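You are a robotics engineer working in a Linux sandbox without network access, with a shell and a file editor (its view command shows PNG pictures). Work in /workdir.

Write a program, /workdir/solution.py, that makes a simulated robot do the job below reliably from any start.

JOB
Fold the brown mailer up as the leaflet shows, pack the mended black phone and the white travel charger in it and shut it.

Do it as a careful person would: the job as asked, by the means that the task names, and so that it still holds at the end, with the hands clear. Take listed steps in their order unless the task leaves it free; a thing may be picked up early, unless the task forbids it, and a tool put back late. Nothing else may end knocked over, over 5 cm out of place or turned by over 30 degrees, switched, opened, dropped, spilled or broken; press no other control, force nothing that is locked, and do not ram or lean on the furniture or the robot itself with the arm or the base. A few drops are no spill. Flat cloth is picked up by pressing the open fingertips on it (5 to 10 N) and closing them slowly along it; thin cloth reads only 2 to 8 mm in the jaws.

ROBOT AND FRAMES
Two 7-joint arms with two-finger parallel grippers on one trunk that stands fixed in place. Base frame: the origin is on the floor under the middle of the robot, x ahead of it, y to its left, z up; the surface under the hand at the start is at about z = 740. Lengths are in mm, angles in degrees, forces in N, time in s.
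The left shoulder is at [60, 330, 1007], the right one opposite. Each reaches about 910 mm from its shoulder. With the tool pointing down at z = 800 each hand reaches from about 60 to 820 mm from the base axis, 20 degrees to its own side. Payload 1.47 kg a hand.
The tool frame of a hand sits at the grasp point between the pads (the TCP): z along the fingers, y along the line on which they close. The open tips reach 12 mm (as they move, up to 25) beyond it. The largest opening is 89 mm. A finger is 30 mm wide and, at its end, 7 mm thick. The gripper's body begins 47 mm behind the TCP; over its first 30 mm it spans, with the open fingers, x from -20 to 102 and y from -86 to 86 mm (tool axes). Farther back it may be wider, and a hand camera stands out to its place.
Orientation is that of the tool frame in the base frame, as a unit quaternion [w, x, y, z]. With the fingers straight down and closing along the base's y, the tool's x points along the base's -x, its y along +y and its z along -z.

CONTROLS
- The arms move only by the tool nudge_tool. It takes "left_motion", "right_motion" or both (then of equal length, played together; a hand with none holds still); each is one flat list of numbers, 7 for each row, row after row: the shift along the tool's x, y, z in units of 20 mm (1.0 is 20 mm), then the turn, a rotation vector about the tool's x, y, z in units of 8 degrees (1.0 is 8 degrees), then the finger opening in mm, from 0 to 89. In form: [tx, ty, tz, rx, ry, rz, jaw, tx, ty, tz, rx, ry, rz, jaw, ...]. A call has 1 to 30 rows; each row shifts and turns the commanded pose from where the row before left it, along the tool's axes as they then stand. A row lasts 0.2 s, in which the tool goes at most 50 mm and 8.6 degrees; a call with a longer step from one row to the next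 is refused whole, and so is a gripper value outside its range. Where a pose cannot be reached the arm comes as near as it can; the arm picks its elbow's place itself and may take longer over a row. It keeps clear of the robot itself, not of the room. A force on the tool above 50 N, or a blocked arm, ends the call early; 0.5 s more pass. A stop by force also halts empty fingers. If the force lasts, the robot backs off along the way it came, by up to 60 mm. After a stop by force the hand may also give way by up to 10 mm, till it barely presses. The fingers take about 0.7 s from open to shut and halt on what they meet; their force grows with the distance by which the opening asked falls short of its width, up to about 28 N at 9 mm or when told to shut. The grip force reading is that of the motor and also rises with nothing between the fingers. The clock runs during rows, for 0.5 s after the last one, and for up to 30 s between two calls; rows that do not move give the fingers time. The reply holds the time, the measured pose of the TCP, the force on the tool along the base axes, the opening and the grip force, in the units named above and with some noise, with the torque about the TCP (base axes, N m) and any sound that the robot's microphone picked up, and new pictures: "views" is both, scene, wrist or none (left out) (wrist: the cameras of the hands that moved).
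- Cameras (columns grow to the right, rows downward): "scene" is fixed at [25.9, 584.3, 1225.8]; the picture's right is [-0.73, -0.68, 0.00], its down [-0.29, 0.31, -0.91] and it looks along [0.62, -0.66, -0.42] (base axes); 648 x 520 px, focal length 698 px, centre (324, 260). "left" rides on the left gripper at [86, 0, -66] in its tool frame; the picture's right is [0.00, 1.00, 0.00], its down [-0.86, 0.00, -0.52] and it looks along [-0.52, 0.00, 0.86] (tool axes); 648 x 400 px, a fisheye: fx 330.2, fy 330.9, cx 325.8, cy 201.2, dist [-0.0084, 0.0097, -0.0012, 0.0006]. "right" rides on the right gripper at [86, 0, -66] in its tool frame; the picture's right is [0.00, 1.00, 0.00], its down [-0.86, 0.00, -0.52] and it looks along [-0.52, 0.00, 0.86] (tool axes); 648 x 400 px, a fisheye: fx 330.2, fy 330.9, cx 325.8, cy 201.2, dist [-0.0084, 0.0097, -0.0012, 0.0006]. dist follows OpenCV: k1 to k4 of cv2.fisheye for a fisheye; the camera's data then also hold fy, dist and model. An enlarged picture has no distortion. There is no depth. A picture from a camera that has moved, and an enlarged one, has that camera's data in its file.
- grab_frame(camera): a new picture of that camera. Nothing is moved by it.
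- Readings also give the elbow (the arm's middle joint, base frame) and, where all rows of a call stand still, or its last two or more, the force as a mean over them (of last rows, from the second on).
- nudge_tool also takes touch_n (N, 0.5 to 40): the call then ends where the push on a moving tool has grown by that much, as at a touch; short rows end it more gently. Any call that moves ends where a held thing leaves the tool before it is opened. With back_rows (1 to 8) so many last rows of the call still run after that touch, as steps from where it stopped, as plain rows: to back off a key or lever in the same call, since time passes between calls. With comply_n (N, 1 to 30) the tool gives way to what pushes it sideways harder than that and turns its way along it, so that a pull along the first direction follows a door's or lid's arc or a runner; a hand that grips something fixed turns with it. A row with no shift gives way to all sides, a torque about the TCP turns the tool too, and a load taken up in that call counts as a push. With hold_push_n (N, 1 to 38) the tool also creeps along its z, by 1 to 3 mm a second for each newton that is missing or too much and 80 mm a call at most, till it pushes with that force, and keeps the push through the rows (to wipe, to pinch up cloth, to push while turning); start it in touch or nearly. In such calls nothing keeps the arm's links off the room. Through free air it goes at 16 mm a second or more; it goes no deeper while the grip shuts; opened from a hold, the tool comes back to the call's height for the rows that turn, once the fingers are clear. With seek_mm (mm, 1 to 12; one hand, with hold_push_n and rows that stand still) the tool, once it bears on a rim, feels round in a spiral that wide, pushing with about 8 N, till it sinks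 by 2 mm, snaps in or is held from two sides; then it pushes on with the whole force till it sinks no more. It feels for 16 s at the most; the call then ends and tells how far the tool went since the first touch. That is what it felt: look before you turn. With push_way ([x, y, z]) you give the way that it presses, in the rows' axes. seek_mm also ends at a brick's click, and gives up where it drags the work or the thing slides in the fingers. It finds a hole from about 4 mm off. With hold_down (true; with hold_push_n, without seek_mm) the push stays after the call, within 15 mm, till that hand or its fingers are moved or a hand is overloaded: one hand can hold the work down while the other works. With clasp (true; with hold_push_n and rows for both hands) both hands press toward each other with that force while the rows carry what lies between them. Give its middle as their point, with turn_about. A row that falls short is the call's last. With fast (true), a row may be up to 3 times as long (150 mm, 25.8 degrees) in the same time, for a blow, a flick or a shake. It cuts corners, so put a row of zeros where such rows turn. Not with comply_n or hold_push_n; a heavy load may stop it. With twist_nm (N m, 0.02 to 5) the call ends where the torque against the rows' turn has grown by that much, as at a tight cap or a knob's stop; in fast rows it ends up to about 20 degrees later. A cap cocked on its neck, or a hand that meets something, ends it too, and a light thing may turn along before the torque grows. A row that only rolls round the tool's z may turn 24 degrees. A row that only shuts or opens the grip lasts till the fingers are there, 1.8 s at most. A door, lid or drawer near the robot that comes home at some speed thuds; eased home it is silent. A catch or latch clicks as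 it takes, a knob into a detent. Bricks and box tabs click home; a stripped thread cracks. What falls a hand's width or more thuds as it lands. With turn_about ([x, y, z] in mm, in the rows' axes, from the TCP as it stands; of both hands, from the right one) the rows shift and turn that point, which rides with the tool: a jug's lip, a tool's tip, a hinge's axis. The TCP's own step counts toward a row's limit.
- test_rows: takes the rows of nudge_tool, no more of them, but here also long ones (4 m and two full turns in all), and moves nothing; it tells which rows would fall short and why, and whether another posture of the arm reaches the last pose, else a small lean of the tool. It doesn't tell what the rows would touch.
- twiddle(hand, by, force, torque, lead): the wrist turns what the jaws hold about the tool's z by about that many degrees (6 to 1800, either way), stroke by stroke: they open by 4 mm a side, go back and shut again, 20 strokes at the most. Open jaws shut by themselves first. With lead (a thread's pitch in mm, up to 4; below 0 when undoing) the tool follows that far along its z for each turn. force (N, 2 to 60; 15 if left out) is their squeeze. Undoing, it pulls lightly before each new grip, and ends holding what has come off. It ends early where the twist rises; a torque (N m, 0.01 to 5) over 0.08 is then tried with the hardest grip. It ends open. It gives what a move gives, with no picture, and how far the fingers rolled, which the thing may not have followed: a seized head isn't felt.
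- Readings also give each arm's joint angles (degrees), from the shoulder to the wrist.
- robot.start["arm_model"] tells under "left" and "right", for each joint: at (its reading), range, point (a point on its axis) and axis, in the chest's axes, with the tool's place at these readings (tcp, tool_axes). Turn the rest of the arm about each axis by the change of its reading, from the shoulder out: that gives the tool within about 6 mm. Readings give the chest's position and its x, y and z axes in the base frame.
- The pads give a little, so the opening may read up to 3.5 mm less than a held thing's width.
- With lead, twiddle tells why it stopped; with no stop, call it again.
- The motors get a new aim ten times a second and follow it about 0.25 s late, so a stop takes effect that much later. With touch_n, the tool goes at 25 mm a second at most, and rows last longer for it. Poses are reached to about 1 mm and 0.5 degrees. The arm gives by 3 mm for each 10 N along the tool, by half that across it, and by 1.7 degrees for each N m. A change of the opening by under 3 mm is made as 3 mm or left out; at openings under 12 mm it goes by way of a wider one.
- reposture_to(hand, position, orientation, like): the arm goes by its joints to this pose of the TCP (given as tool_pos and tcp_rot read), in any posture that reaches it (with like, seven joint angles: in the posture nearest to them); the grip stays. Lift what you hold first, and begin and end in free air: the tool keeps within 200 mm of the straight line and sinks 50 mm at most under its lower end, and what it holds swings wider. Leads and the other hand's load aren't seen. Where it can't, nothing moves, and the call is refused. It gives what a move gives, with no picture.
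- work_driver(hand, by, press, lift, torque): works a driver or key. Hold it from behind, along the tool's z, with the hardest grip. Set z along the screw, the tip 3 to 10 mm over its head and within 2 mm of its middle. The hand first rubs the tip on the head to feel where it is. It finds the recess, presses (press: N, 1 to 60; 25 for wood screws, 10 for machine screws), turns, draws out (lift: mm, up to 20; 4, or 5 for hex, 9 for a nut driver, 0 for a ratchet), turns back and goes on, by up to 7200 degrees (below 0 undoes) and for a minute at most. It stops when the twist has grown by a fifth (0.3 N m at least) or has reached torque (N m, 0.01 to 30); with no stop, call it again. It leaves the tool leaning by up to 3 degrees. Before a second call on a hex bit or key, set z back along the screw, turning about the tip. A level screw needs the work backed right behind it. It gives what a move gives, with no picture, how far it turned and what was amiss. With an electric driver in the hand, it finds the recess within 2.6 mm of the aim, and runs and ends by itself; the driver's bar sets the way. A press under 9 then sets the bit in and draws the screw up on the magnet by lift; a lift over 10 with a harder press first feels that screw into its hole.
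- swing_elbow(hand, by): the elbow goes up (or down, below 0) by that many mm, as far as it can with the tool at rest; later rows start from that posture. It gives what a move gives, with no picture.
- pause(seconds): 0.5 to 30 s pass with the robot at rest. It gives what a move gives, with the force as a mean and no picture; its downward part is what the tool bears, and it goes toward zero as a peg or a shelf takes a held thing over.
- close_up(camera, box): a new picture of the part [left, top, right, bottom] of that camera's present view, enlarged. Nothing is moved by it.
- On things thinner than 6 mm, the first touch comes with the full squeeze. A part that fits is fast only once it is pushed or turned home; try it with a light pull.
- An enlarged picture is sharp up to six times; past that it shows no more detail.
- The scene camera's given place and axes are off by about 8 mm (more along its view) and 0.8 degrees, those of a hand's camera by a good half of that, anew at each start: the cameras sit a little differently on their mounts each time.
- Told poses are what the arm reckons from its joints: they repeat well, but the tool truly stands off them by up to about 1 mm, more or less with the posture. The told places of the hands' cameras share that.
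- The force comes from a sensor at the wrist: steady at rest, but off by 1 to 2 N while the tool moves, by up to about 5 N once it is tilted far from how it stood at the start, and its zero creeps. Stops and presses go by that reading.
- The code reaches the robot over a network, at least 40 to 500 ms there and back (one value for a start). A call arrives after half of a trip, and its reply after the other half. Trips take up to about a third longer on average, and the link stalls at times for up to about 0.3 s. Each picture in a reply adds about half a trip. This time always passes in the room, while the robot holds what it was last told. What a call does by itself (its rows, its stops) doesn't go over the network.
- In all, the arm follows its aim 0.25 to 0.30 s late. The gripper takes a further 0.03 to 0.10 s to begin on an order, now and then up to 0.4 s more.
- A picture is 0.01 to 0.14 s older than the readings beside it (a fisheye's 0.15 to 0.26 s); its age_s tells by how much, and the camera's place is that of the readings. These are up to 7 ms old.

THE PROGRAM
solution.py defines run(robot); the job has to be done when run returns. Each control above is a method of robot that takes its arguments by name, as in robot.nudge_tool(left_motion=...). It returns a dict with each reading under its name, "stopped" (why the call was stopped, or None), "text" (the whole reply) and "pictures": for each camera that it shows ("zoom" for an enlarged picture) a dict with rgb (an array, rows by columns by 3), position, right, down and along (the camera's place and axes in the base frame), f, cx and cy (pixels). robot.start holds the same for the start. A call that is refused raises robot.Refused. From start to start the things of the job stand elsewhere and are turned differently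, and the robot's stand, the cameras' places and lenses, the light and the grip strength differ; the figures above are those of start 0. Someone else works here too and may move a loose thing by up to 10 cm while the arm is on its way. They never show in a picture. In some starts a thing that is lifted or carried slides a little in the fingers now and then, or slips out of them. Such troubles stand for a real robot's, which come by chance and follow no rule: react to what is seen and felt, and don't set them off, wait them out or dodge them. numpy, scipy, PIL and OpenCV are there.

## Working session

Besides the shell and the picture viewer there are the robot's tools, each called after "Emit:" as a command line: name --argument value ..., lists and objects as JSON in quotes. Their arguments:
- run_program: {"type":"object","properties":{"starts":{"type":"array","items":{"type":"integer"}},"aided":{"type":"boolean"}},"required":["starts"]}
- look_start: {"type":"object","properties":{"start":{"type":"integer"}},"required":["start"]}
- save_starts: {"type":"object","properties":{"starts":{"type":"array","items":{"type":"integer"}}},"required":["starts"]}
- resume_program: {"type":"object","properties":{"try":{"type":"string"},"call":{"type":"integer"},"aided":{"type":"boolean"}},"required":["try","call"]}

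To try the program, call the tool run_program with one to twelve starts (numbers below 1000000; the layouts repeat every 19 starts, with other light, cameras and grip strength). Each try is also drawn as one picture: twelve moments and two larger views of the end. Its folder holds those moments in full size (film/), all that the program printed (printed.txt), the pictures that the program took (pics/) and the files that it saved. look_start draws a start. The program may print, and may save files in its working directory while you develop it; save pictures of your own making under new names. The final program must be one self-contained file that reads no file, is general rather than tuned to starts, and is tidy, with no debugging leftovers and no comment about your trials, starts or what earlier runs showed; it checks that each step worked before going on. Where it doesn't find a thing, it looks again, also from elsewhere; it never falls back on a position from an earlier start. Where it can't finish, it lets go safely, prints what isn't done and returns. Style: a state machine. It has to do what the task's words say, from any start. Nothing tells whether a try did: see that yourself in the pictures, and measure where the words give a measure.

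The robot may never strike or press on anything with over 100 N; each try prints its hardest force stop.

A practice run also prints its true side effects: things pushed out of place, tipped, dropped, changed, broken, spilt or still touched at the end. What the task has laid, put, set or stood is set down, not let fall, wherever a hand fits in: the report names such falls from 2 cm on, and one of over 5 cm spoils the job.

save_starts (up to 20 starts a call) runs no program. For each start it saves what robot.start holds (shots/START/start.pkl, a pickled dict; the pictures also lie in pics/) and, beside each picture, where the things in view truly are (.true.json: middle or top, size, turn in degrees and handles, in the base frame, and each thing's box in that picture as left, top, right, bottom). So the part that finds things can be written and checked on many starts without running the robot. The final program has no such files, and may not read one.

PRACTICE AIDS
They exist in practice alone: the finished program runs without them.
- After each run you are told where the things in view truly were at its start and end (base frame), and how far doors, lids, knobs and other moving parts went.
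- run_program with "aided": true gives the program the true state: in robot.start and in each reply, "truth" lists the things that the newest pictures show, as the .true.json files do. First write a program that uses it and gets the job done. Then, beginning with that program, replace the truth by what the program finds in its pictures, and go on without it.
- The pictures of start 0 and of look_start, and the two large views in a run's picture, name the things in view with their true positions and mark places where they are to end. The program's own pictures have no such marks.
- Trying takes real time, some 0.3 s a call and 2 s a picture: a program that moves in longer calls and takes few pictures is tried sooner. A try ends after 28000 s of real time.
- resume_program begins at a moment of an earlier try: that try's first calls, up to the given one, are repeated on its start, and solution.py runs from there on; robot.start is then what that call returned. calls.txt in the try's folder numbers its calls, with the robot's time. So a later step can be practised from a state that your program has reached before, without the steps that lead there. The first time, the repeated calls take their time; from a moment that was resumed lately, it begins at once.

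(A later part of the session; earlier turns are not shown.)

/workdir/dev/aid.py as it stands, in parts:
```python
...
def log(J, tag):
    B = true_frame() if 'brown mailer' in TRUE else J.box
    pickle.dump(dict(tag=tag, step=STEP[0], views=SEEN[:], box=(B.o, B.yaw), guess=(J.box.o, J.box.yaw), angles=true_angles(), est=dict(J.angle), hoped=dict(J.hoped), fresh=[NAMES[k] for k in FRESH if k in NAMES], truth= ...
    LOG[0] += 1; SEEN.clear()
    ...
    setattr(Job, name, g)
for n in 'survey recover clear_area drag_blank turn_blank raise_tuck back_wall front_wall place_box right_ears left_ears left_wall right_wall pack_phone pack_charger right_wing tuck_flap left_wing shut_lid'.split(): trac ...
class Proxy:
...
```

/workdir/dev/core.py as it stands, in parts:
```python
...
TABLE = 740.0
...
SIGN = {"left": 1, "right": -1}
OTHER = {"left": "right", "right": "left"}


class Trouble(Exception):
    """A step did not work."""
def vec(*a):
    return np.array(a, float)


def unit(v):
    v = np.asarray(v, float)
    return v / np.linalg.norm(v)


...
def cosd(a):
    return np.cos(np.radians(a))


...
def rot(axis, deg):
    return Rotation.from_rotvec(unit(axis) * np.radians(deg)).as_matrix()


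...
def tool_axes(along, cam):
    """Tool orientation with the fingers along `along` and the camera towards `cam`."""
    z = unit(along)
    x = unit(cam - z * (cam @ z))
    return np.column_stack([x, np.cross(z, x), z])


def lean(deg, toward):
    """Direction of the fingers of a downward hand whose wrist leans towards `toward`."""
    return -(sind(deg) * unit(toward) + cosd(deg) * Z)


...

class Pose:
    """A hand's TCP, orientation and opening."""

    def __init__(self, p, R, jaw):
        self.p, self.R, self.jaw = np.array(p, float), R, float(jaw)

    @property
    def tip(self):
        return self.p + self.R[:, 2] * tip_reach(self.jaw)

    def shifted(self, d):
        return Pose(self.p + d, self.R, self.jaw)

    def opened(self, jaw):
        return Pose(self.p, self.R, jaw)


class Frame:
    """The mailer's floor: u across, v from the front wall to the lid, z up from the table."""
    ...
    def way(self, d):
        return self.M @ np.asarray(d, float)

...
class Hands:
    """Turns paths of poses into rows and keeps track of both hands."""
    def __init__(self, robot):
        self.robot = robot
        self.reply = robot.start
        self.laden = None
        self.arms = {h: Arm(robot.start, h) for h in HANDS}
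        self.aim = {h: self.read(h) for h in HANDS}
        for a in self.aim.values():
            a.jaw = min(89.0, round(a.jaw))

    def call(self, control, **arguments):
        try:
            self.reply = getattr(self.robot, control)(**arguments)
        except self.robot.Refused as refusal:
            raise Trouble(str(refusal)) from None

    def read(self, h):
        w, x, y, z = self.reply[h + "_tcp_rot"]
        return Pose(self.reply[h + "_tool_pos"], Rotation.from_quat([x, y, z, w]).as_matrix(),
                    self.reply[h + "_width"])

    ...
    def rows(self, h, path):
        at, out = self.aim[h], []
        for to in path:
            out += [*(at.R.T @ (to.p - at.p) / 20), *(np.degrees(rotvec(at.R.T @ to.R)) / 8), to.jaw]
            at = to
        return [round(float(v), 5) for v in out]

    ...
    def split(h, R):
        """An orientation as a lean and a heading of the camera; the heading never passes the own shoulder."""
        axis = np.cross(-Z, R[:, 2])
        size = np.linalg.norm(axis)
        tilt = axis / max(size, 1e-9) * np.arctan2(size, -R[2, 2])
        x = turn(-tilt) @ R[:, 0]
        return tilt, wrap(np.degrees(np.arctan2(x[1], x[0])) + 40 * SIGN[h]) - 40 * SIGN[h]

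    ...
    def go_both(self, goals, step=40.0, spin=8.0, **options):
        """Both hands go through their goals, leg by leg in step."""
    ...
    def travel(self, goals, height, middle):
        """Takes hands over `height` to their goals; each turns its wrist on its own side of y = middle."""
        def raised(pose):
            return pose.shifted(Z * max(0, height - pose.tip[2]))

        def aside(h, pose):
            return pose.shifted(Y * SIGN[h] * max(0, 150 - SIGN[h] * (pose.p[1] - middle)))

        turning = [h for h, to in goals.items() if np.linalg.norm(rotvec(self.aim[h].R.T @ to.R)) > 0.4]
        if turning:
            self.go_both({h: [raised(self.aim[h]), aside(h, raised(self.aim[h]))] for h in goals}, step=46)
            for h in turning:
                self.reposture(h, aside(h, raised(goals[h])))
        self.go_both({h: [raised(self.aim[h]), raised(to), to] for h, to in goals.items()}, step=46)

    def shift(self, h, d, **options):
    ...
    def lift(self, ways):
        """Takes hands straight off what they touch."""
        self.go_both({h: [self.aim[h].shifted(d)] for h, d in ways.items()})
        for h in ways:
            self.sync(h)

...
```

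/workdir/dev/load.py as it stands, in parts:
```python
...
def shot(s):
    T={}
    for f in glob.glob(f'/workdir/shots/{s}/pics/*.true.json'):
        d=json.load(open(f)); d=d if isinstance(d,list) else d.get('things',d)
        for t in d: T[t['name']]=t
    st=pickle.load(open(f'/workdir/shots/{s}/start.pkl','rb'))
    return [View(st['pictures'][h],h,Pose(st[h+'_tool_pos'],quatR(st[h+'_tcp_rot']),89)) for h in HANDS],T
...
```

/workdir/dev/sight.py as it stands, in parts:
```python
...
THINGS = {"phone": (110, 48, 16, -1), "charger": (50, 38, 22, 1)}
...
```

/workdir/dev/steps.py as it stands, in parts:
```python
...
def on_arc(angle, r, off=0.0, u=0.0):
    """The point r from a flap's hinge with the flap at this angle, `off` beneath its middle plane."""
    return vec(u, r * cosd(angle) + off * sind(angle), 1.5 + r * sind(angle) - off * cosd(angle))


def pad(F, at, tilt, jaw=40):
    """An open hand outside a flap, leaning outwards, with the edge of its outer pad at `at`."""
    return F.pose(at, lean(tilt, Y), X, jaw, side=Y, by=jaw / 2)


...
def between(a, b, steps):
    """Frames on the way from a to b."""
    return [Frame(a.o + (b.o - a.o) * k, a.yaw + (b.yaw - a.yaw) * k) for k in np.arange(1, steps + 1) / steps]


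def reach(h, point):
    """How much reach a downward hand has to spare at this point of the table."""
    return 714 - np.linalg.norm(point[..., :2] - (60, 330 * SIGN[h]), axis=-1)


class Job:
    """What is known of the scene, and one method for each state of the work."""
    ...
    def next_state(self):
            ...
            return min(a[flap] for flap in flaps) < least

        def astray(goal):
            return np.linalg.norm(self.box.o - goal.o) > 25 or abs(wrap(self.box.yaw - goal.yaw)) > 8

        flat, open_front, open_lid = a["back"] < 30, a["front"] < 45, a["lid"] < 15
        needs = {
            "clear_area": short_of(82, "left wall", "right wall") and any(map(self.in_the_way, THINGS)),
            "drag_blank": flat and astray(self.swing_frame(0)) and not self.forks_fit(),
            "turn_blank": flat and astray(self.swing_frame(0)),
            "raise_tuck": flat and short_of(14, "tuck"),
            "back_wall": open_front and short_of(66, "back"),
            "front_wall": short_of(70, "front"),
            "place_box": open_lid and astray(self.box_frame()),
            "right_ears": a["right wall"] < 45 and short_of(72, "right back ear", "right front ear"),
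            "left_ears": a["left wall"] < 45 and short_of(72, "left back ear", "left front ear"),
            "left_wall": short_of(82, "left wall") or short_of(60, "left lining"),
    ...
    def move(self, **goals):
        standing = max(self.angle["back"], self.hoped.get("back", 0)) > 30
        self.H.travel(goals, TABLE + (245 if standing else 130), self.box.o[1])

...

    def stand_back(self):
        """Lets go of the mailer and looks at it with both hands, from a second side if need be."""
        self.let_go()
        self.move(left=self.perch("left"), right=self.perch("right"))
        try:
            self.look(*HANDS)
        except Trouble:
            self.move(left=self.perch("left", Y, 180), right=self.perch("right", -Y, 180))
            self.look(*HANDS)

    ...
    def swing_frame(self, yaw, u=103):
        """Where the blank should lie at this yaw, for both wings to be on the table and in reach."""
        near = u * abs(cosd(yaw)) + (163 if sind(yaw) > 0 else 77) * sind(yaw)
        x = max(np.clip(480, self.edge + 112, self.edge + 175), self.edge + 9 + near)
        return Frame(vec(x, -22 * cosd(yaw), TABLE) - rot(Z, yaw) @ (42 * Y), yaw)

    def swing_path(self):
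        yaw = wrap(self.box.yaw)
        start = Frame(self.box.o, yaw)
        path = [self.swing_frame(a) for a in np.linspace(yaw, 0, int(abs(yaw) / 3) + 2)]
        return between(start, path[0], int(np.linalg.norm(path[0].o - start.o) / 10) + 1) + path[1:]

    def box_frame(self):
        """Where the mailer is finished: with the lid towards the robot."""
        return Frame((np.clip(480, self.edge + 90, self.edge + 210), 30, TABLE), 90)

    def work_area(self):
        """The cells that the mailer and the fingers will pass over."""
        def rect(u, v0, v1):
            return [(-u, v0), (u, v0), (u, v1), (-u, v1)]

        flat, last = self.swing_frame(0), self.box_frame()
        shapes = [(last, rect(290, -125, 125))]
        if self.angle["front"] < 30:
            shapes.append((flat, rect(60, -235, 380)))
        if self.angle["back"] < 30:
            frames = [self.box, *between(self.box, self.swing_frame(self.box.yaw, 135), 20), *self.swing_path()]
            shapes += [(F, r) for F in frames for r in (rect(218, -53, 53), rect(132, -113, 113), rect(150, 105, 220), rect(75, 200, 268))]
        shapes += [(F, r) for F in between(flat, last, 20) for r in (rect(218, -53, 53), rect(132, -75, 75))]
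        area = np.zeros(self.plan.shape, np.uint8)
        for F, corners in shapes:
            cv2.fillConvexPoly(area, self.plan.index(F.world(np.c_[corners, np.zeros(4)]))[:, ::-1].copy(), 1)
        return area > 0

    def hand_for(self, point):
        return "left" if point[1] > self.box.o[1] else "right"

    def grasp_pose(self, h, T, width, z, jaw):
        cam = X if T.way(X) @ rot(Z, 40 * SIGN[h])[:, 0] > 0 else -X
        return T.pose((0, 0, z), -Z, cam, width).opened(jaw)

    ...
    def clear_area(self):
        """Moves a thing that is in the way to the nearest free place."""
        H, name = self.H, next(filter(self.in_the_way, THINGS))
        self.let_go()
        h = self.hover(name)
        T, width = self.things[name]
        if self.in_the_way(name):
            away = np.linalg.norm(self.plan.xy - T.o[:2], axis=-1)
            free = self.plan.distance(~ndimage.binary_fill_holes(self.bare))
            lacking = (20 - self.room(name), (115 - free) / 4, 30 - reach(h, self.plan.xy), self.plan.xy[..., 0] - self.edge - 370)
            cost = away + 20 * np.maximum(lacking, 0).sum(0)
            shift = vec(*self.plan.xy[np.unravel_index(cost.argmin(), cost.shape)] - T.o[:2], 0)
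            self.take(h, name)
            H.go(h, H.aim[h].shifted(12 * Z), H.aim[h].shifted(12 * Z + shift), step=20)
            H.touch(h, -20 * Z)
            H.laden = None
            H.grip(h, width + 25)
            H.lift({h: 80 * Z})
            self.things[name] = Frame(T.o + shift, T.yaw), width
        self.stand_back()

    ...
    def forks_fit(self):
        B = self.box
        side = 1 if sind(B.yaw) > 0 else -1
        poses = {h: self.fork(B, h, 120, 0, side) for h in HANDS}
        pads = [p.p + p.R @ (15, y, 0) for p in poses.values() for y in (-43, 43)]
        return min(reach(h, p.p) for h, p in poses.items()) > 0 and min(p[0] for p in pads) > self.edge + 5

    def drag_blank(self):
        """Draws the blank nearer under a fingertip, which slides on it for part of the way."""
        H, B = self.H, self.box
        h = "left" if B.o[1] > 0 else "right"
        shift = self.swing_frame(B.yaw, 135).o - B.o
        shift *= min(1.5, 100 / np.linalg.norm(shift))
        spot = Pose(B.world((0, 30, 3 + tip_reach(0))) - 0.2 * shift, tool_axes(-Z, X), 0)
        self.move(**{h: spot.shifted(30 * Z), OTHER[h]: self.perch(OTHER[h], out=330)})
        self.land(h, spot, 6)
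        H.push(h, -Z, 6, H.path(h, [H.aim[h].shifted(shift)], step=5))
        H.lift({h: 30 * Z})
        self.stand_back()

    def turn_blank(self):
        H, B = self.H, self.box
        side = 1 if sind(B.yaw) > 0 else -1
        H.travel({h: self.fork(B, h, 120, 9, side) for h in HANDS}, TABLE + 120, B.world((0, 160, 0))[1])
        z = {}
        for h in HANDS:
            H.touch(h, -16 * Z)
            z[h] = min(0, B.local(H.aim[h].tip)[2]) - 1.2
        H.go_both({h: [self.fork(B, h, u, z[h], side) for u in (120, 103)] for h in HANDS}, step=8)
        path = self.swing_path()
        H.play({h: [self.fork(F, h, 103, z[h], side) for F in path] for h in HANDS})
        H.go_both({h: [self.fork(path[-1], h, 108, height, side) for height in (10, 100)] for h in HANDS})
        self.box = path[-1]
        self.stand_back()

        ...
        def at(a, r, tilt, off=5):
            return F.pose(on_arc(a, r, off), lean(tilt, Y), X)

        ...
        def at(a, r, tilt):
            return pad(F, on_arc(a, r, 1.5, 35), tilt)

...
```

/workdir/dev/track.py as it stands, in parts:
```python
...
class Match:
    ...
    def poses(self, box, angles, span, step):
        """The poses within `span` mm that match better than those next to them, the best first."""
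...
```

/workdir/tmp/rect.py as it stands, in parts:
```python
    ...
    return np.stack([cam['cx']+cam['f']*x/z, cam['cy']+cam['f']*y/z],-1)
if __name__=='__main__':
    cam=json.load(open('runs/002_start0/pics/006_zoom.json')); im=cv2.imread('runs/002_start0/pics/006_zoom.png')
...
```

```bash
cd /workdir/dev; mkdir -p old/039; cp core.py sight.py track.py steps.py old/039/
cat > mock.py <<'E'
# reach check of all nominal paths with perfect perception
exec(open('/workdir/dev/load.py').read()); exec(open('/workdir/dev/steps.py').read())
REC=[];STATE=['']
def margin(h,P):
    w=P.p-247*P.R[:,2]-vec(60,330*SIGN[h],1007); a=w@P.R[:,2]; rho=np.linalg.norm(w-a*P.R[:,2])
    return 640-np.hypot(rho-75.8,a)
class FH(Hands):
    def play(s,paths,**o):
        for h,p in paths.items():
            for P in p: REC.append((STATE[0],h,margin(h,P),P.tip))
            s.aim[h]=p[-1]
        return 'touch_n' in o and o['touch_n']!=5
    def reposture(s,h,to): s.play({h:[to]})
    def sync(s,h): pass
    def wait(s,t): pass
    def grip(s,h,j): s.aim[h]=s.aim[h].opened(j); return s.w
    def width(s,h): return s.w
    def force(s,h): return vec(0,0,0)
    def heard(s,*a): return True
class R_: pass
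def go(s,edge=None):
    st=pickle.load(open(f'/workdir/shots/{s}/start.pkl','rb')); V,T=shot(s)
    r=R_(); r.start=st; J=Job(r); J.H=FH(r); J.H.w=3
    m=T['brown mailer']; J.box=Frame((*m['centre'][:2],TABLE),m['yaw']); J.edge=edge
    def look_(*h): J.angle.update(J.hoped); J.hoped={}
    J.look=look_
    def prise(h,F,length,u,newtons=9,angle=48):
        J.H.go(h,pad(F,(u,length+7,7),9),pad(F,(u,length+7,0),9),pad(F,on_arc(angle,length,0,u),9)); J.H.lift({h:F.way((0,40,8))})
    J.prise=prise
    def hover(name):
        t=[v for k,v in T.items() if name in k][0]; J.things[name]=Frame((*t['centre'][:2],TABLE),t['yaw']),THINGS[name][1]; J.H.w=THINGS[name][1]
        h=J.hand_for(J.things[name][0].o); J.move(**{h:J.grasp_pose(h,*J.things[name],75,89)}); return h
    J.hover=hover
    REC.clear()
    def do(n): STATE[0]=n; J.H.w=3; getattr(J,n)()
    do('stand_back')
    while not J.forks_fit():
        do('drag_blank'); d=J.swing_frame(J.box.yaw,135).o-J.box.o; J.box=Frame(J.box.o+d*min(.8,50/np.linalg.norm(d)),J.box.yaw)
    for n in 'turn_blank raise_tuck back_wall front_wall place_box right_ears left_ears left_wall right_wall pack_phone pack_charger right_wing tuck_flap left_wing shut_lid'.split():
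        do(n)
        if n.startswith('pack'): J.packed.add(n[5:])
    W={}
    for n,h,mg,t in REC:
        if mg<W.get((n,h),(25,))[0]: W[n,h]=(mg,t)
    print(s,edge,' | '.join(f'{n} {h[0]} {mg:.0f} {np.round(t)}' for (n,h),(mg,t) in W.items()))
if __name__=='__main__':
    EDGE={**dict.fromkeys((3,7,8),249),**dict.fromkeys((1,12,18),299),**dict.fromkeys((2,14,17),402)}
    for s in range(19): go(s,EDGE.get(s,349))
E
python3 mock.py
```

```text
Still running in the background as job /tmp/bash_jobs.1000/25b77287331e (pid 5879).<string>:391: RuntimeWarning: divide by zero encountered in scalar divide
/workdir/dev/mock.py:38: RuntimeWarning: divide by zero encountered in scalar divide
  do('drag_blank'); d=J.swing_frame(J.box.yaw,135).o-J.box.o; J.box=Frame(J.box.o+d*min(.8,50/np.linalg.norm(d)),J.box.yaw)
```

```bash
kill -- -$(cat /tmp/bash_jobs.1000/25b77287331e/pid); cd /workdir/dev; python3 - <<'E'
s=open('mock.py').read()
s=s.replace("    while not J.forks_fit():\n","    k=0\n    while not J.forks_fit():\n        k+=1\n        if k>6: print('NO FIT',J.box.o,J.box.yaw); break\n").replace("50/np.linalg.norm(d)","50/(1e-6+np.linalg.norm(d))").replace("print(s,edge,","print(s,edge,'drags',k,")
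open('mock.py','w').write(s)
E
timeout 300 python3 -u mock.py
```

```text
0 349 drags 0 turn_blank r 11 [603.  98. 870.] | place_box l 4 [ 480. -124.  985.] | shut_lid r 0 [503.  30. 820.]
1 299 drags 0 turn_blank r 16 [597.  98. 870.] | place_box l 8 [ 474. -124.  985.] | shut_lid r 0 [503.  30. 820.]
2 402 drags 3 turn_blank r -15 [637.  98. 870.] | place_box l -19 [ 514. -124.  985.] | shut_lid r -10 [515.  30. 820.]
3 249 drags 0 shut_lid r 18 [482.  30. 820.]
4 349 drags 0 turn_blank r -1 [699. -30. 860.] | place_box l 4 [ 480. -124.  985.] | shut_lid r 0 [503.  30. 820.]
5 349 drags 1 turn_blank r 11 [603.  98. 870.] | place_box l 4 [ 480. -124.  985.] | shut_lid r 0 [503.  30. 820.]
6 349 drags 0 place_box l 4 [ 480. -124.  985.] | shut_lid r 0 [503.  30. 820.]
7 249 drags 0 shut_lid r 18 [482.  30. 820.]
8 249 drags 0 shut_lid r 18 [482.  30. 820.]
9 349 drags 0 turn_blank r 11 [603.  98. 870.] | place_box l 4 [ 480. -124.  985.] | shut_lid r 0 [503.  30. 820.]
10 349 drags 1 turn_blank r -1 [682.   3. 860.] | place_box l 4 [ 480. -124.  985.] | shut_lid r 0 [503.  30. 820.]
11 349 drags 0 turn_blank r 11 [603.  98. 870.] | place_box l 4 [ 480. -124.  985.] | shut_lid r 0 [503.  30. 820.]
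12 299 drags 0 turn_blank r -7 [657.  58. 860.] | place_box l 8 [ 474. -124.  985.] | shut_lid r 0 [503.  30. 820.]
13 349 drags 2 turn_blank r 10 [687. -32. 860.] | place_box l 4 [ 480. -124.  985.] | shut_lid r 0 [503.  30. 820.]
NO FIT [500.34  60.51 740.  ] -161.0
14 402 drags 7 turn_blank l -22 [681. -49. 860.] | turn_blank r -15 [637.  98. 870.] | place_box l -19 [ 514. -124.  985.] | shut_lid r -10 [515.  30. 820.]
15 349 drags 0 turn_blank l -2 [747. 165. 860.] | turn_blank r 11 [603.  98. 870.] | place_box l 4 [ 480. -124.  985.] | shut_lid r 0 [503.  30. 820.]
16 349 drags 0 turn_blank r 11 [603.  98. 870.] | place_box l 4 [ 480. -124.  985.] | shut_lid r 0 [503.  30. 820.]
NO FIT [489.32  51.78 740.  ] -144.0
17 402 drags 7 turn_blank l -10 [694.  -0. 860.] | turn_blank r -15 [637.  98. 870.] | place_box l -19 [ 514. -124.  985.] | pack_phone r 18 [ 704. -238.  985.] | shut_lid r -10 [515.  30. 820.]
18 299 drags 0 place_box l 8 [ 474. -124.  985.] | shut_lid r 0 [503.  30. 820.]
```

```bash
cd /workdir/runs/039_start2; ls | head -50; grep -n "" calls.txt | awk -F: '{print}' | cut -c1-170 | sed -n '52,72p'; python3 - <<'E'
import pickle,numpy as np
np.set_printoptions(precision=1,suppress=True)
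for i in (7,8,11):
    d=pickle.load(open(f'look{i:02d}.pkl','rb')); print(d['step'],d['box'],d['truth']['before'][:2])
E
```

```text
calls.txt
film
film.png
look00.pkl
look01.pkl
look02.pkl
look03.pkl
look04.pkl
look05.pkl
look06.pkl
look07.pkl
look08.pkl
look09.pkl
look10.pkl
look11.pkl
look12.pkl
look13.pkl
look14.pkl
look15.pkl
look16.pkl
look17.pkl
look18.pkl
look19.pkl
look20.pkl
look21.pkl
pics
printed.txt
solution.py
52:52 92.4 s nudge_tool
53:53 93.4 s nudge_tool
54:54 95.1 s nudge_tool
55:55 96.3 s nudge_tool
56:56 100.9 s nudge_tool
57:57 101.9 s nudge_tool
58:58 104.7 s nudge_tool
59:59 104.8 s grab_frame
60:60 105.0 s grab_frame
61:61 111.4 s nudge_tool
62:62 112.2 s nudge_tool
63:63 113.9 s nudge_tool
64:64 115.2 s nudge_tool
65:65 118.6 s nudge_tool
66:66 119.5 s nudge_tool
67:67 122.7 s nudge_tool
68:68 122.8 s grab_frame
69:69 123.0 s grab_frame
70:70 127.4 s nudge_tool
71:71 129.3 s reposture_to
72:72 132.6 s reposture_to
drag_blank (array([490.3, -37. , 740. ]), np.float64(-55.926181182701896)) (array([519.1, -48.6, 740. ]), np.float64(304.86))
turn_blank (array([507.4, -64.2, 740. ]), np.float64(-0.7451676300899948)) (array([511., -64., 740.]), np.float64(0.0))
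front_wall (array([515.9, -61.6, 740. ]), np.float64(-0.9922434682709138)) (array([512.1, -65.4, 740. ]), np.float64(-0.47999999999999865))
```

```bash
cd /workdir/runs; ls | tr '\n' ' '; for d in 036*; do echo == $d; cut -c1-220 $d/printed.txt | head -14; done
```

```text
002_start0 003_start0 004_start0 005_start11 006_start11 007_start11 008_start11 009_start11 010_start0 011_start0 012_start0 013_start11 014_start11 015_start11 016_start11 017_start11 018_start11 019_start11 020_start11 021_start11 022_start11 023_start11 024_start11 025_start11 026_start11 027_start11 028_start11 029_start11 030_start11 031_start11 032_start11 033_start11 034_start11 035_start11 036_start12 036_start18 036_start2 036_start6 037_start12 037_start2 037_start6 037_start8 038_start6 039_start11 039_start2 039_start3 == 036_start12
== survey t=0
survey 1.3558942 1190 {'left': array([ 4.3,  1.9, -0.2,  0. , -0.3,  0.3]), 'right': array([-3. ,  0.2,  4.9, -0. , -0. ,  0.1])}
edge 153 {'phone': (array([ 468., -192.,  740.]), np.float64(153.0), 48), 'charger': (array([516., 417., 740.]), np.float64(171.0), 38)}
== clear_area t=24
park phone [ 468. -192.  740.] [ 468 -330] 138.0
   seen 0.88954586 (array([ 466.5, -195. ,  740. ]), np.float64(153.0), 48) [ 468. -192.  740.] 153.0
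TROUBLE the fingers missed the phone
[41]  | l tip[ 20.   93.8 238.1] F[-0.  -0.2 -0. ] w88.8 | r tip[324.7 -92.4   6.1] F[ 0.2  0.2 -0.5] w0.0
     box [464.0, 143.0, 741.0] -74.0 0 
    left [ 16.  11.   4. 100.  -1.  70.  21.]
    right [ 17.  13.   2. 138.  -1.  29.  46.]
== 036_start18
   >> ELBOW [125.9, -452.0, 1269.9]
== survey t=0
   >> ELBOW [126.1, -452.9, 1270.0]
   >> ELBOW [125.9, -452.0, 1270.0]
survey 1.2051058 1373 {'left': array([-2. , -2.8,  2.2,  0.3, -0.3,  0.3]), 'right': array([-6.3, -4.2,  5.1,  0. , -0.4, -0.4])}
edge 153 {'phone': (array([ 501., -393.,  740.]), np.float64(24.0), 48), 'charger': (array([492., 252., 740.]), np.float64(57.0), 38)}
== clear_area t=22
park charger [492. 252. 740.] [510 357] 106.53168542738823
   seen 0.88290286 (array([492., 255., 740.]), np.float64(58.5), 38) [492. 252. 740.] 57.0
TROUBLE the fingers missed the charger
[35]  | l tip[149.9 314.2   7.8] F[0.2 0.2 0.1] w0.0 | r tip[ 18.4 -74.3 238.5] F[0.3 0.7 0.3] w88.9
     box [508.0, -93.0, 741.0] 28.0 0 
    left [ 18.  15.  -8. 135.   4.  30.  66.]
    right [ 22.  11.  -2. 100.   0.  69.  20.]
== 036_start2
   >> ELBOW [76.9, -459.9, 1273.9]
== survey t=0
   >> ELBOW [76.9, -459.9, 1273.9]
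   >> ELBOW [76.9, -459.9, 1273.9]
survey 1.3857973 1236 {'left': array([ 0.8, -1.6,  2.7,  0.1,  0.5, -0.5]), 'right': array([-1.9,  2.7,  3.7, -0.1, -0.3, -0.1])}
edge 393 {'phone': (array([ 654., -336.,  740.]), np.float64(97.5), 48), 'charger': (array([630., 294., 740.]), np.float64(-1.5), 38)}
== clear_area t=22
park phone [ 654. -336.  740.] [ 636 -369] 37.589892258425
   seen 0.88374513 (array([ 655.5, -342. ,  740. ]), np.float64(99.0), 48) [ 654. -336.  740.] 97.5
TROUBLE the fingers missed the phone
[38]  | l tip[-226.6   94.6  237.3] F[-0.3 -0.   0.2] w88.8 | r tip[ 230.2 -110.5    5.9] F[0.1 0.2 0.1] w0.0
     box [613.0, -90.0, 741.0] -55.0 0 
    left [ 18.  11.   2. 100.  -0.  69.  20.]
    right [-1. 38. -0. 97.  0. 45. 80.]
== 036_start6
== survey t=0
survey 1.184063 1322 {'left': array([ 2.4,  6.8, -4.2,  0.3, -0.2, -0.1]), 'right': array([-6.3, -2.3, -5.6, -0.3, -0. , -0.1])}
edge 153 {'phone': (array([ 558., -276.,  740.]), np.float64(52.5), 48), 'charger': (array([555., 330., 740.]), np.float64(139.5), 38)}
== clear_area t=23
park phone [ 558. -276.  740.] [ 522 -291] 39.0
   seen 0.89569706 (array([ 558., -279.,  740.]), np.float64(52.5), 48) [ 558. -276.  740.] 52.5
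    look2 box [570.0, 65.0, 741.0] 177.0 0 
== drag_blank t=48
== turn_blank t=48
[62] table | l tip[135.4 163.3   0.6] F[ 0.1 -0.2  0.8] w72.2 | r tip[-135.4  161.9    0.3] F[-0.2 -0.2  0.6] w72.2
   >> left hand out of reach, approached as far as the arm can: row 27 (row 27: the arm would meet the robot's body; short by 3.0 mm and 1.0 degrees)
TROUBLE a pose is out of reach
[70]  | l tip[121.7 167.1  -1.7] F[ 2.2 -0.7  0.3] w72.2 | r tip[-113.8  160.5    0.4] F[-3.9 -0.1  3. ] w73.7
     box [344.0, 61.0, 742.0] 167.0 0 
```

```bash
cd /workdir/runs; for d in 037_start12 037_start2; do echo == $d; cut -c1-200 $d/printed.txt | grep -v ELBOW | head -14; done; grep -n -A14 "def take" 036_start12/solution.py | cut -c1-160; grep -n -A16 "def close_look\|def hover\|def sight_thing\|def find" 036_start12/solution.py | cut -c1-160 | head -40
```

```text
== 037_start12
== survey t=0
survey 1.3163116 1091 {'left': array([ 4. ,  1.9, -0.4,  0. , -0.2,  0.4]), 'right': array([-2.6,  0.4,  5. , -0. , -0.1,  0.1])}
edge 297 {'phone': (array([ 465., -192.,  740.]), np.float64(153.0), 48), 'charger': (array([516., 417., 740.]), np.float64(171.0), 38)}
== clear_area t=24
   seen 0.90214103 (array([ 465.5, -194.5,  740. ]), np.float64(153.0), 48) [ 465. -192.  740.]
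park phone [ 465.5 -194.5  740. ] [ -54.5 -144.5    0. ] 154.43607091609135
    look2 box [464.0, 143.0, 741.0] -74.0 0 
== drag_blank t=56
== turn_blank t=56
[73] table | l tip[-134.5  161.6    0.7] F[ 0.  -0.2 -0.1] w72.0 | r tip[134.9 163.    0.1] F[ 0.1 -0.8  1.3] w72.0
[85] turned | l tip[-119.5  162.1    0.2] F[0.9 1.3 3.7] w72.5 | r tip[117.2 162.5  -0.1] F[-0.2 -1.6  3.4] w72.0
    look3 box [465.0, -65.0, 741.0] -1.0 0 
turn [-7.1 -0.8  0. ] -1.1625973267154421
== raise_tuck t=98
== 037_start2
== survey t=0
survey 1.3417597 1108 {'left': array([ 0.8, -1.9,  2.3,  0.1,  0.5, -0.5]), 'right': array([-2.2,  2.6,  3.5, -0.1, -0.2, -0.2])}
edge 399 {'phone': (array([ 654., -336.,  740.]), np.float64(99.0), 48), 'charger': (array([630., 294., 740.]), np.float64(-1.5), 38)}
== clear_area t=22
   seen 0.8842311 (array([ 654.5, -341.5,  740. ]), np.float64(99.0), 48) [ 654. -336.  740.]
park phone [ 654.5 -341.5  740. ] [ -9.5 -30.5   0. ] 31.945265689926575
    look2 box [613.0, -90.0, 741.0] -55.0 0 
   seen 0.88809 (array([630.5, 294.5, 740. ]), np.float64(172.5), 38) [630. 294. 740.]
park charger [630.5 294.5 740. ] [38.5 -0.5  0. ] 38.50324661635691
    look4 box [613.0, -90.0, 741.0] -55.0 0 
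== drag_blank t=64
[76] dragged | r tip[-121.2  -49.9    2.7] F[2.5 1.1 6.1] w0.0
    look5 box [551.0, -60.0, 742.0] -55.0 0 
drag [-136.5   53.     0. ] [-62.3  30.    0. ] -0.12925064891300053 False
```

```bash
cd /workdir/dev; cat > /tmp/x1.py <<'E'

def run(robot):
    H = Hands(robot)
    def margin(h,P):
        w=P.p-247*P.R[:,2]-vec(60,330*SIGN[h],1007); a=w@P.R[:,2]; rho=np.linalg.norm(w-a*P.R[:,2])
        return 640-np.hypot(rho-75.8,a)
    print(robot.start['chest position'])
    h='right'
    H.reposture(h, Pose((500,-200,990), tool_axes(-Z,X),14))
    for name,along,z,d in (('vert',-Z,765,(0.8,0.6,0)),('vert',-Z,895,(0.8,0.6,0)),('vert',-Z,1010,(0.8,0.6,0)),('vert',-Z,1010,(1,0,0)),('lean12',lean(12,X),1010,(0.8,0.6,0)),('lean36',lean(36,X),840,(0.8,0.6,0)),('lean-30',lean(30,-X),780,(0.8,0.6,0))):
        R=tool_axes(along,X); out=[]
        for want in (0,-8,-16,-24,-32):
            r=min(np.arange(300,900,.5),key=lambda r:abs(margin(h,Pose(vec(60,-330,z)+r*vec(*d),R,14))-want))
            P=Pose(vec(60,-330,z)+r*vec(*d),R,14)
            t=robot.test_rows(right_motion=H.rows(h,[P]))['text']
            m=re.search(r'short by ([\d.]+)',t); out.append(f'{want}@{r}:{m.group(1) if m else "ok"}')
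        print(name,z,d,out)
    print(t[:400])
E
cat core.py /tmp/x1.py > /workdir/solution.py
```

```text
(no output)
```

Emit:
run_program --starts '[2]' --aided true

```text
start 2: the program ran to its end; ended at 9 s after 36 calls; force stops 0; side effects: none; picture: runs/040_start2/film.png
truly, at the start (base frame, mm): brown mailer middle [613.0, -90.0, 741.0], turned -55.0 degrees; mended black phone middle [655.0, -340.0, 748.0], turned -171.0 degrees; brown mailer inside top [617.0, -87.0, 743.0], turned -55.0 degrees; white travel charger middle [640.0, 294.0, 751.0], turned -97.0 degrees; brown mailer left inner wall middle [506.0, 62.0, 741.0], turned to -0.0 degrees (shut 90.0, open 0.0); brown mailer front wall middle [547.0, -137.0, 741.0], turned to 0.0 degrees (shut 90.0, open 0.0); brown mailer left wall top middle [525.0, 35.0, 741.0], turned to -0.0 degrees (shut 90.0, open 0.0); brown mailer left front ear middle [485.0, -49.0, 741.0], turned to -0.0 degrees (shut 90.0, open 0.0); brown mailer right front ear middle [610.0, -224.0, 741.0], turned to -0.0 degrees (shut 90.0, open 0.0); brown mailer left outer wall middle [544.0, 7.0, 741.0], turned to -0.0 degrees (shut 90.0, open 0.0); brown mailer left back ear middle [617.0, 45.0, 741.0], turned to 0.0 degrees (shut 90.0, open 0.0); brown mailer right outer wall middle [682.0, -187.0, 741.0], turned to -0.0 degrees (shut 90.0, open 0.0); brown mailer left lid wing middle [688.0, 85.0, 741.0], turned to 0.0 degrees (shut 90.0, open 0.0); brown mailer right wall top middle [702.0, -214.0, 741.0], turned to -0.0 degrees (shut 90.0, open 0.0); brown mailer right inner wall middle [721.0, -241.0, 741.0], turned to -0.0 degrees (shut 90.0, open 0.0); brown mailer back wall middle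 [680.0, -42.0, 741.0], turned to -0.0 degrees (shut 90.0, open 0.0)
truly, at the end (base frame, mm): brown mailer middle [613.0, -90.0, 741.0], turned -55.0 degrees; mended black phone middle [655.0, -340.0, 748.0], turned -171.0 degrees; brown mailer inside top [617.0, -87.0, 743.0], turned -55.0 degrees; white travel charger middle [640.0, 294.0, 751.0], turned -97.0 degrees; brown mailer front wall middle [547.0, -137.0, 741.0], turned to 0.0 degrees (shut 90.0, open 0.0); brown mailer right front ear middle [610.0, -224.0, 741.0], turned to -0.0 degrees (shut 90.0, open 0.0); brown mailer left front ear middle [485.0, -49.0, 741.0], turned to -0.0 degrees (shut 90.0, open 0.0); brown mailer right outer wall middle [682.0, -187.0, 741.0], turned to -0.0 degrees (shut 90.0, open 0.0); brown mailer left inner wall middle [506.0, 62.0, 741.0], turned to -0.0 degrees (shut 90.0, open 0.0); brown mailer right wall top middle [702.0, -214.0, 741.0], turned to -0.0 degrees (shut 90.0, open 0.0); brown mailer left outer wall middle [544.0, 7.0, 741.0], turned to -0.0 degrees (shut 90.0, open 0.0); brown mailer left wall top middle [525.0, 35.0, 741.0], turned to -0.0 degrees (shut 90.0, open 0.0); brown mailer right inner wall middle [721.0, -241.0, 741.0], turned to -0.0 degrees (shut 90.0, open 0.0); brown mailer back wall middle [680.0, -42.0, 741.0], turned to -0.0 degrees (shut 90.0, open 0.0); brown mailer right back ear middle [741.0, -130.0, 741.0], turned to 0.0 degrees (shut 90.0, open 0.0); brown mailer left back ear middle [617.0, 45.0, 741.0], turned to 0.0 degrees (shut 90.0, open 0.0)
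truly, parts that move: brown mailer left inner wall turns from 90 (shut) to 0 (open) degrees: -0 at the start, -0 to -0 on the way, -0 at the end; brown mailer front wall turns from 90 (shut) to 0 (open) degrees: 0 at the start, 0 to 0 on the way, 0 at the end; brown mailer left wall top turns from 90 (shut) to 0 (open) degrees: -0 at the start, -0 to -0 on the way, -0 at the end; brown mailer left front ear turns from 90 (shut) to 0 (open) degrees: -0 at the start, -0 to -0 on the way, -0 at the end; brown mailer right front ear turns from 90 (shut) to 0 (open) degrees: -0 at the start, -0 to -0 on the way, -0 at the end; brown mailer left outer wall turns from 90 (shut) to 0 (open) degrees: -0 at the start, -0 to -0 on the way, -0 at the end; brown mailer left back ear turns from 90 (shut) to 0 (open) degrees: 0 at the start, 0 to 0 on the way, 0 at the end; brown mailer right outer wall turns from 90 (shut) to 0 (open) degrees: -0 at the start, -0 to -0 on the way, -0 at the end
[0.0, 0.0, 1006.9]
vert 765 (0.8, 0.6, 0) ['0@716.0:ok', '-8@724.0:ok', '-16@732.0:8.0', '-24@740.0:19.0', '-32@748.0:30.0']
vert 895 (0.8, 0.6, 0) ['0@701.5:ok', '-8@709.5:ok', '-16@718.0:8.0', '-24@726.0:18.0', '-32@734.0:29.0']
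vert 1010 (0.8, 0.6, 0) ['0@665.0:ok', '-8@673.5:ok', '-16@682.5:8.0', '-24@691.0:18.0', '-32@699.5:28.0']
vert 1010 (1, 0, 0) ['0@665.0:ok', '-8@673.5:ok', '-16@682.5:9.0', '-24@691.0:18.0', '-32@699.5:27.0']
lean12 1010 (0.8, 0.6, 0) ['0@619.0:ok', '-8@627.5:ok', '-16@636.5:8.0', '-24@645.0:16.0', '-32@653.5:24.0']
lean36 840 (0.8, 0.6, 0) ['0@579.5:ok', '-8@588.0:ok', '-16@596.0:7.0', '-24@604.0:16.0', '-32@612.0:24.0']
lean-30 780 (0.8, 0.6, 0) ['0@804.0:ok', '-8@812.0:ok', '-16@820.5:9.0', '-24@828.5:20.0', '-32@836.5:29.0']
right hand would fall short: row 1 (row 1: the arm is stretched; short by 29.0 mm and 2.0 degrees; no clear posture reaches the last pose from here)
```

```bash
cd /workdir/dev; python3 - <<'E'
def sub(f,pairs):
    s=open(f).read()
    for a,b in pairs:
        assert s.count(a)==1,(f,a,s.count(a))
        s=s.replace(a,b)
    open(f,'w').write(s)
sub('core.py',[
('''class Pose:
''','''def spare_reach(h, p, along=-Z):
    """How much farther an arm could stretch with its TCP at p and its fingers along this way."""
    wrist = p - 247 * along - SHOULDER[h]
    axial = wrist @ along
    return 642 - np.hypot(np.sqrt((wrist ** 2).sum(-1) - axial ** 2) - 76, axial)


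class Pose:
'''),
('''OTHER = {"left": "right", "right": "left"}
''','''OTHER = {"left": "right", "right": "left"}
SHOULDER = {"left": (60, 330, 1007), "right": (60, -330, 1007)}
'''),
('''        def raised(pose):
            return pose.shifted(Z * max(0, height - pose.tip[2]))

        def aside(h, pose):
''','''        def raised(h, pose):
            pose = pose.shifted(Z * max(0, height - pose.tip[2]))
            return pose.shifted(min(0, spare_reach(h, pose.p, pose.R[:, 2])) * unit((pose.p - SHOULDER[h]) * (1, 1, 0)))

        def aside(h, pose):
'''),
('''            self.go_both({h: [raised(self.aim[h]), aside(h, raised(self.aim[h]))] for h in goals}, step=46)
            for h in turning:
                self.reposture(h, aside(h, raised(goals[h])))
        self.go_both({h: [raised(self.aim[h]), raised(to), to] for h, to in goals.items()}, step=46)
''','''            self.go_both({h: [raised(h, self.aim[h]), aside(h, raised(h, self.aim[h]))] for h in goals}, step=46)
            for h in turning:
                self.reposture(h, aside(h, raised(h, goals[h])))
        self.go_both({h: [raised(h, self.aim[h]), raised(h, to), to] for h, to in goals.items()}, step=46)
'''),
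('''        self.laden = None
        self.arms''','''        self.laden, self.clicks = None, 0
        self.arms'''),
('''            raise Trouble(str(refusal)) from None
''','''            raise Trouble(str(refusal)) from None
        self.clicks += "click" in self.reply["text"]
'''),
])
sub('steps.py',[
('''def reach(h, point):
    """How much reach a downward hand has to spare at this point of the table."""
    return 714 - np.linalg.norm(point[..., :2] - (60, 330 * SIGN[h]), axis=-1)


''',''),
('30 - reach(h, self.plan.xy)','30 - spare_reach(h, self.plan.at(TABLE + 25))'),
('min(reach(h, p.p) for h, p in poses.items()) > 0','min(spare_reach(h, p.p) for h, p in poses.items()) > 0'),
('''        return Frame(vec(x, -22 * cosd(yaw), TABLE) - rot(Z, yaw) @ (42 * Y), yaw)
''','''        aside = 22 + (2 * max(0, x - 480) if cosd(yaw) < 0 else 0)
        return Frame(vec(x, -aside * cosd(yaw), TABLE) - rot(Z, yaw) @ (42 * Y), yaw)
'''),
('np.clip(480, self.edge + 90, self.edge + 210), 30','np.clip(470, self.edge + 76, self.edge + 210), 30'),
('''"drag_blank": flat and astray(self.swing_frame(0)) and not self.forks_fit(),''','''"drag_blank": flat and astray(self.swing_frame(0)) and astray(self.drag_frame()) and not self.forks_fit(),'''),
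('''    def swing_path(self):''','''    def drag_frame(self):
        return self.swing_frame(self.box.yaw, 135)

    def swing_path(self):'''),
('*between(self.box, self.swing_frame(self.box.yaw, 135), 20)','*between(self.box, self.drag_frame(), 20)'),
('shift = self.swing_frame(B.yaw, 135).o - B.o','shift = self.drag_frame().o - B.o'),
('for height in (10, 100)]','for height in (10, 40)]'),
])
E
sed -i 's/return 640-np/return 649-np/; s/while not J.forks_fit():/while not J.forks_fit() and np.linalg.norm(J.drag_frame().o-J.box.o)>25:/' mock.py; timeout 300 python3 -u mock.py
```

```text
0 349 drags 0 turn_blank r 20 [603.  98. 870.] | place_box l 13 [ 480. -124.  985.] | shut_lid r 18 [493.  30. 820.]
1 299 drags 0 turn_blank r 25 [597.  98. 870.] | place_box l 17 [ 474. -124.  985.] | shut_lid r 18 [493.  30. 820.]
2 402 drags 3 turn_blank r 5 [637.  98. 780.] | place_box l 5 [ 502. -112.  985.] | shut_lid r 11 [501.  30. 820.]
3 249 drags 0 
4 349 drags 0 turn_blank r 8 [699. -30. 860.] | place_box l 13 [ 480. -124.  985.] | shut_lid r 18 [493.  30. 820.]
5 349 drags 1 turn_blank r 20 [603.  98. 870.] | place_box l 13 [ 480. -124.  985.] | shut_lid r 18 [493.  30. 820.]
6 349 drags 0 place_box l 13 [ 480. -124.  985.] | shut_lid r 18 [493.  30. 820.]
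7 249 drags 0 
8 249 drags 0 
9 349 drags 0 turn_blank r 20 [603.  98. 870.] | place_box l 13 [ 480. -124.  985.] | shut_lid r 18 [493.  30. 820.]
10 349 drags 1 turn_blank r 8 [682.   3. 860.] | place_box l 13 [ 480. -124.  985.] | shut_lid r 18 [493.  30. 820.]
11 349 drags 0 turn_blank r 20 [603.  98. 870.] | place_box l 13 [ 480. -124.  985.] | shut_lid r 18 [493.  30. 820.]
12 299 drags 0 turn_blank r 7 [653.  55. 860.] | place_box l 17 [ 474. -124.  985.] | shut_lid r 18 [493.  30. 820.]
13 349 drags 2 turn_blank r 19 [687. -32. 860.] | place_box l 13 [ 480. -124.  985.] | shut_lid r 18 [493.  30. 820.]
14 402 drags 3 turn_blank l 13 [685.  12. 860.] | turn_blank r 5 [637.  98. 780.] | place_box l 5 [ 502. -112.  985.] | shut_lid r 11 [501.  30. 820.]
15 349 drags 0 turn_blank l 7 [747. 165. 860.] | turn_blank r 20 [603.  98. 870.] | place_box l 13 [ 480. -124.  985.] | shut_lid r 18 [493.  30. 820.]
16 349 drags 0 turn_blank r 20 [603.  98. 870.] | place_box l 13 [ 480. -124.  985.] | shut_lid r 18 [493.  30. 820.]
17 402 drags 2 turn_blank l 16 [700.  52. 860.] | turn_blank r 5 [637.  98. 780.] | place_box l 5 [ 502. -112.  985.] | shut_lid r 11 [501.  30. 820.]
18 299 drags 0 place_box l 17 [ 474. -124.  985.] | shut_lid r 18 [493.  30. 820.]
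```

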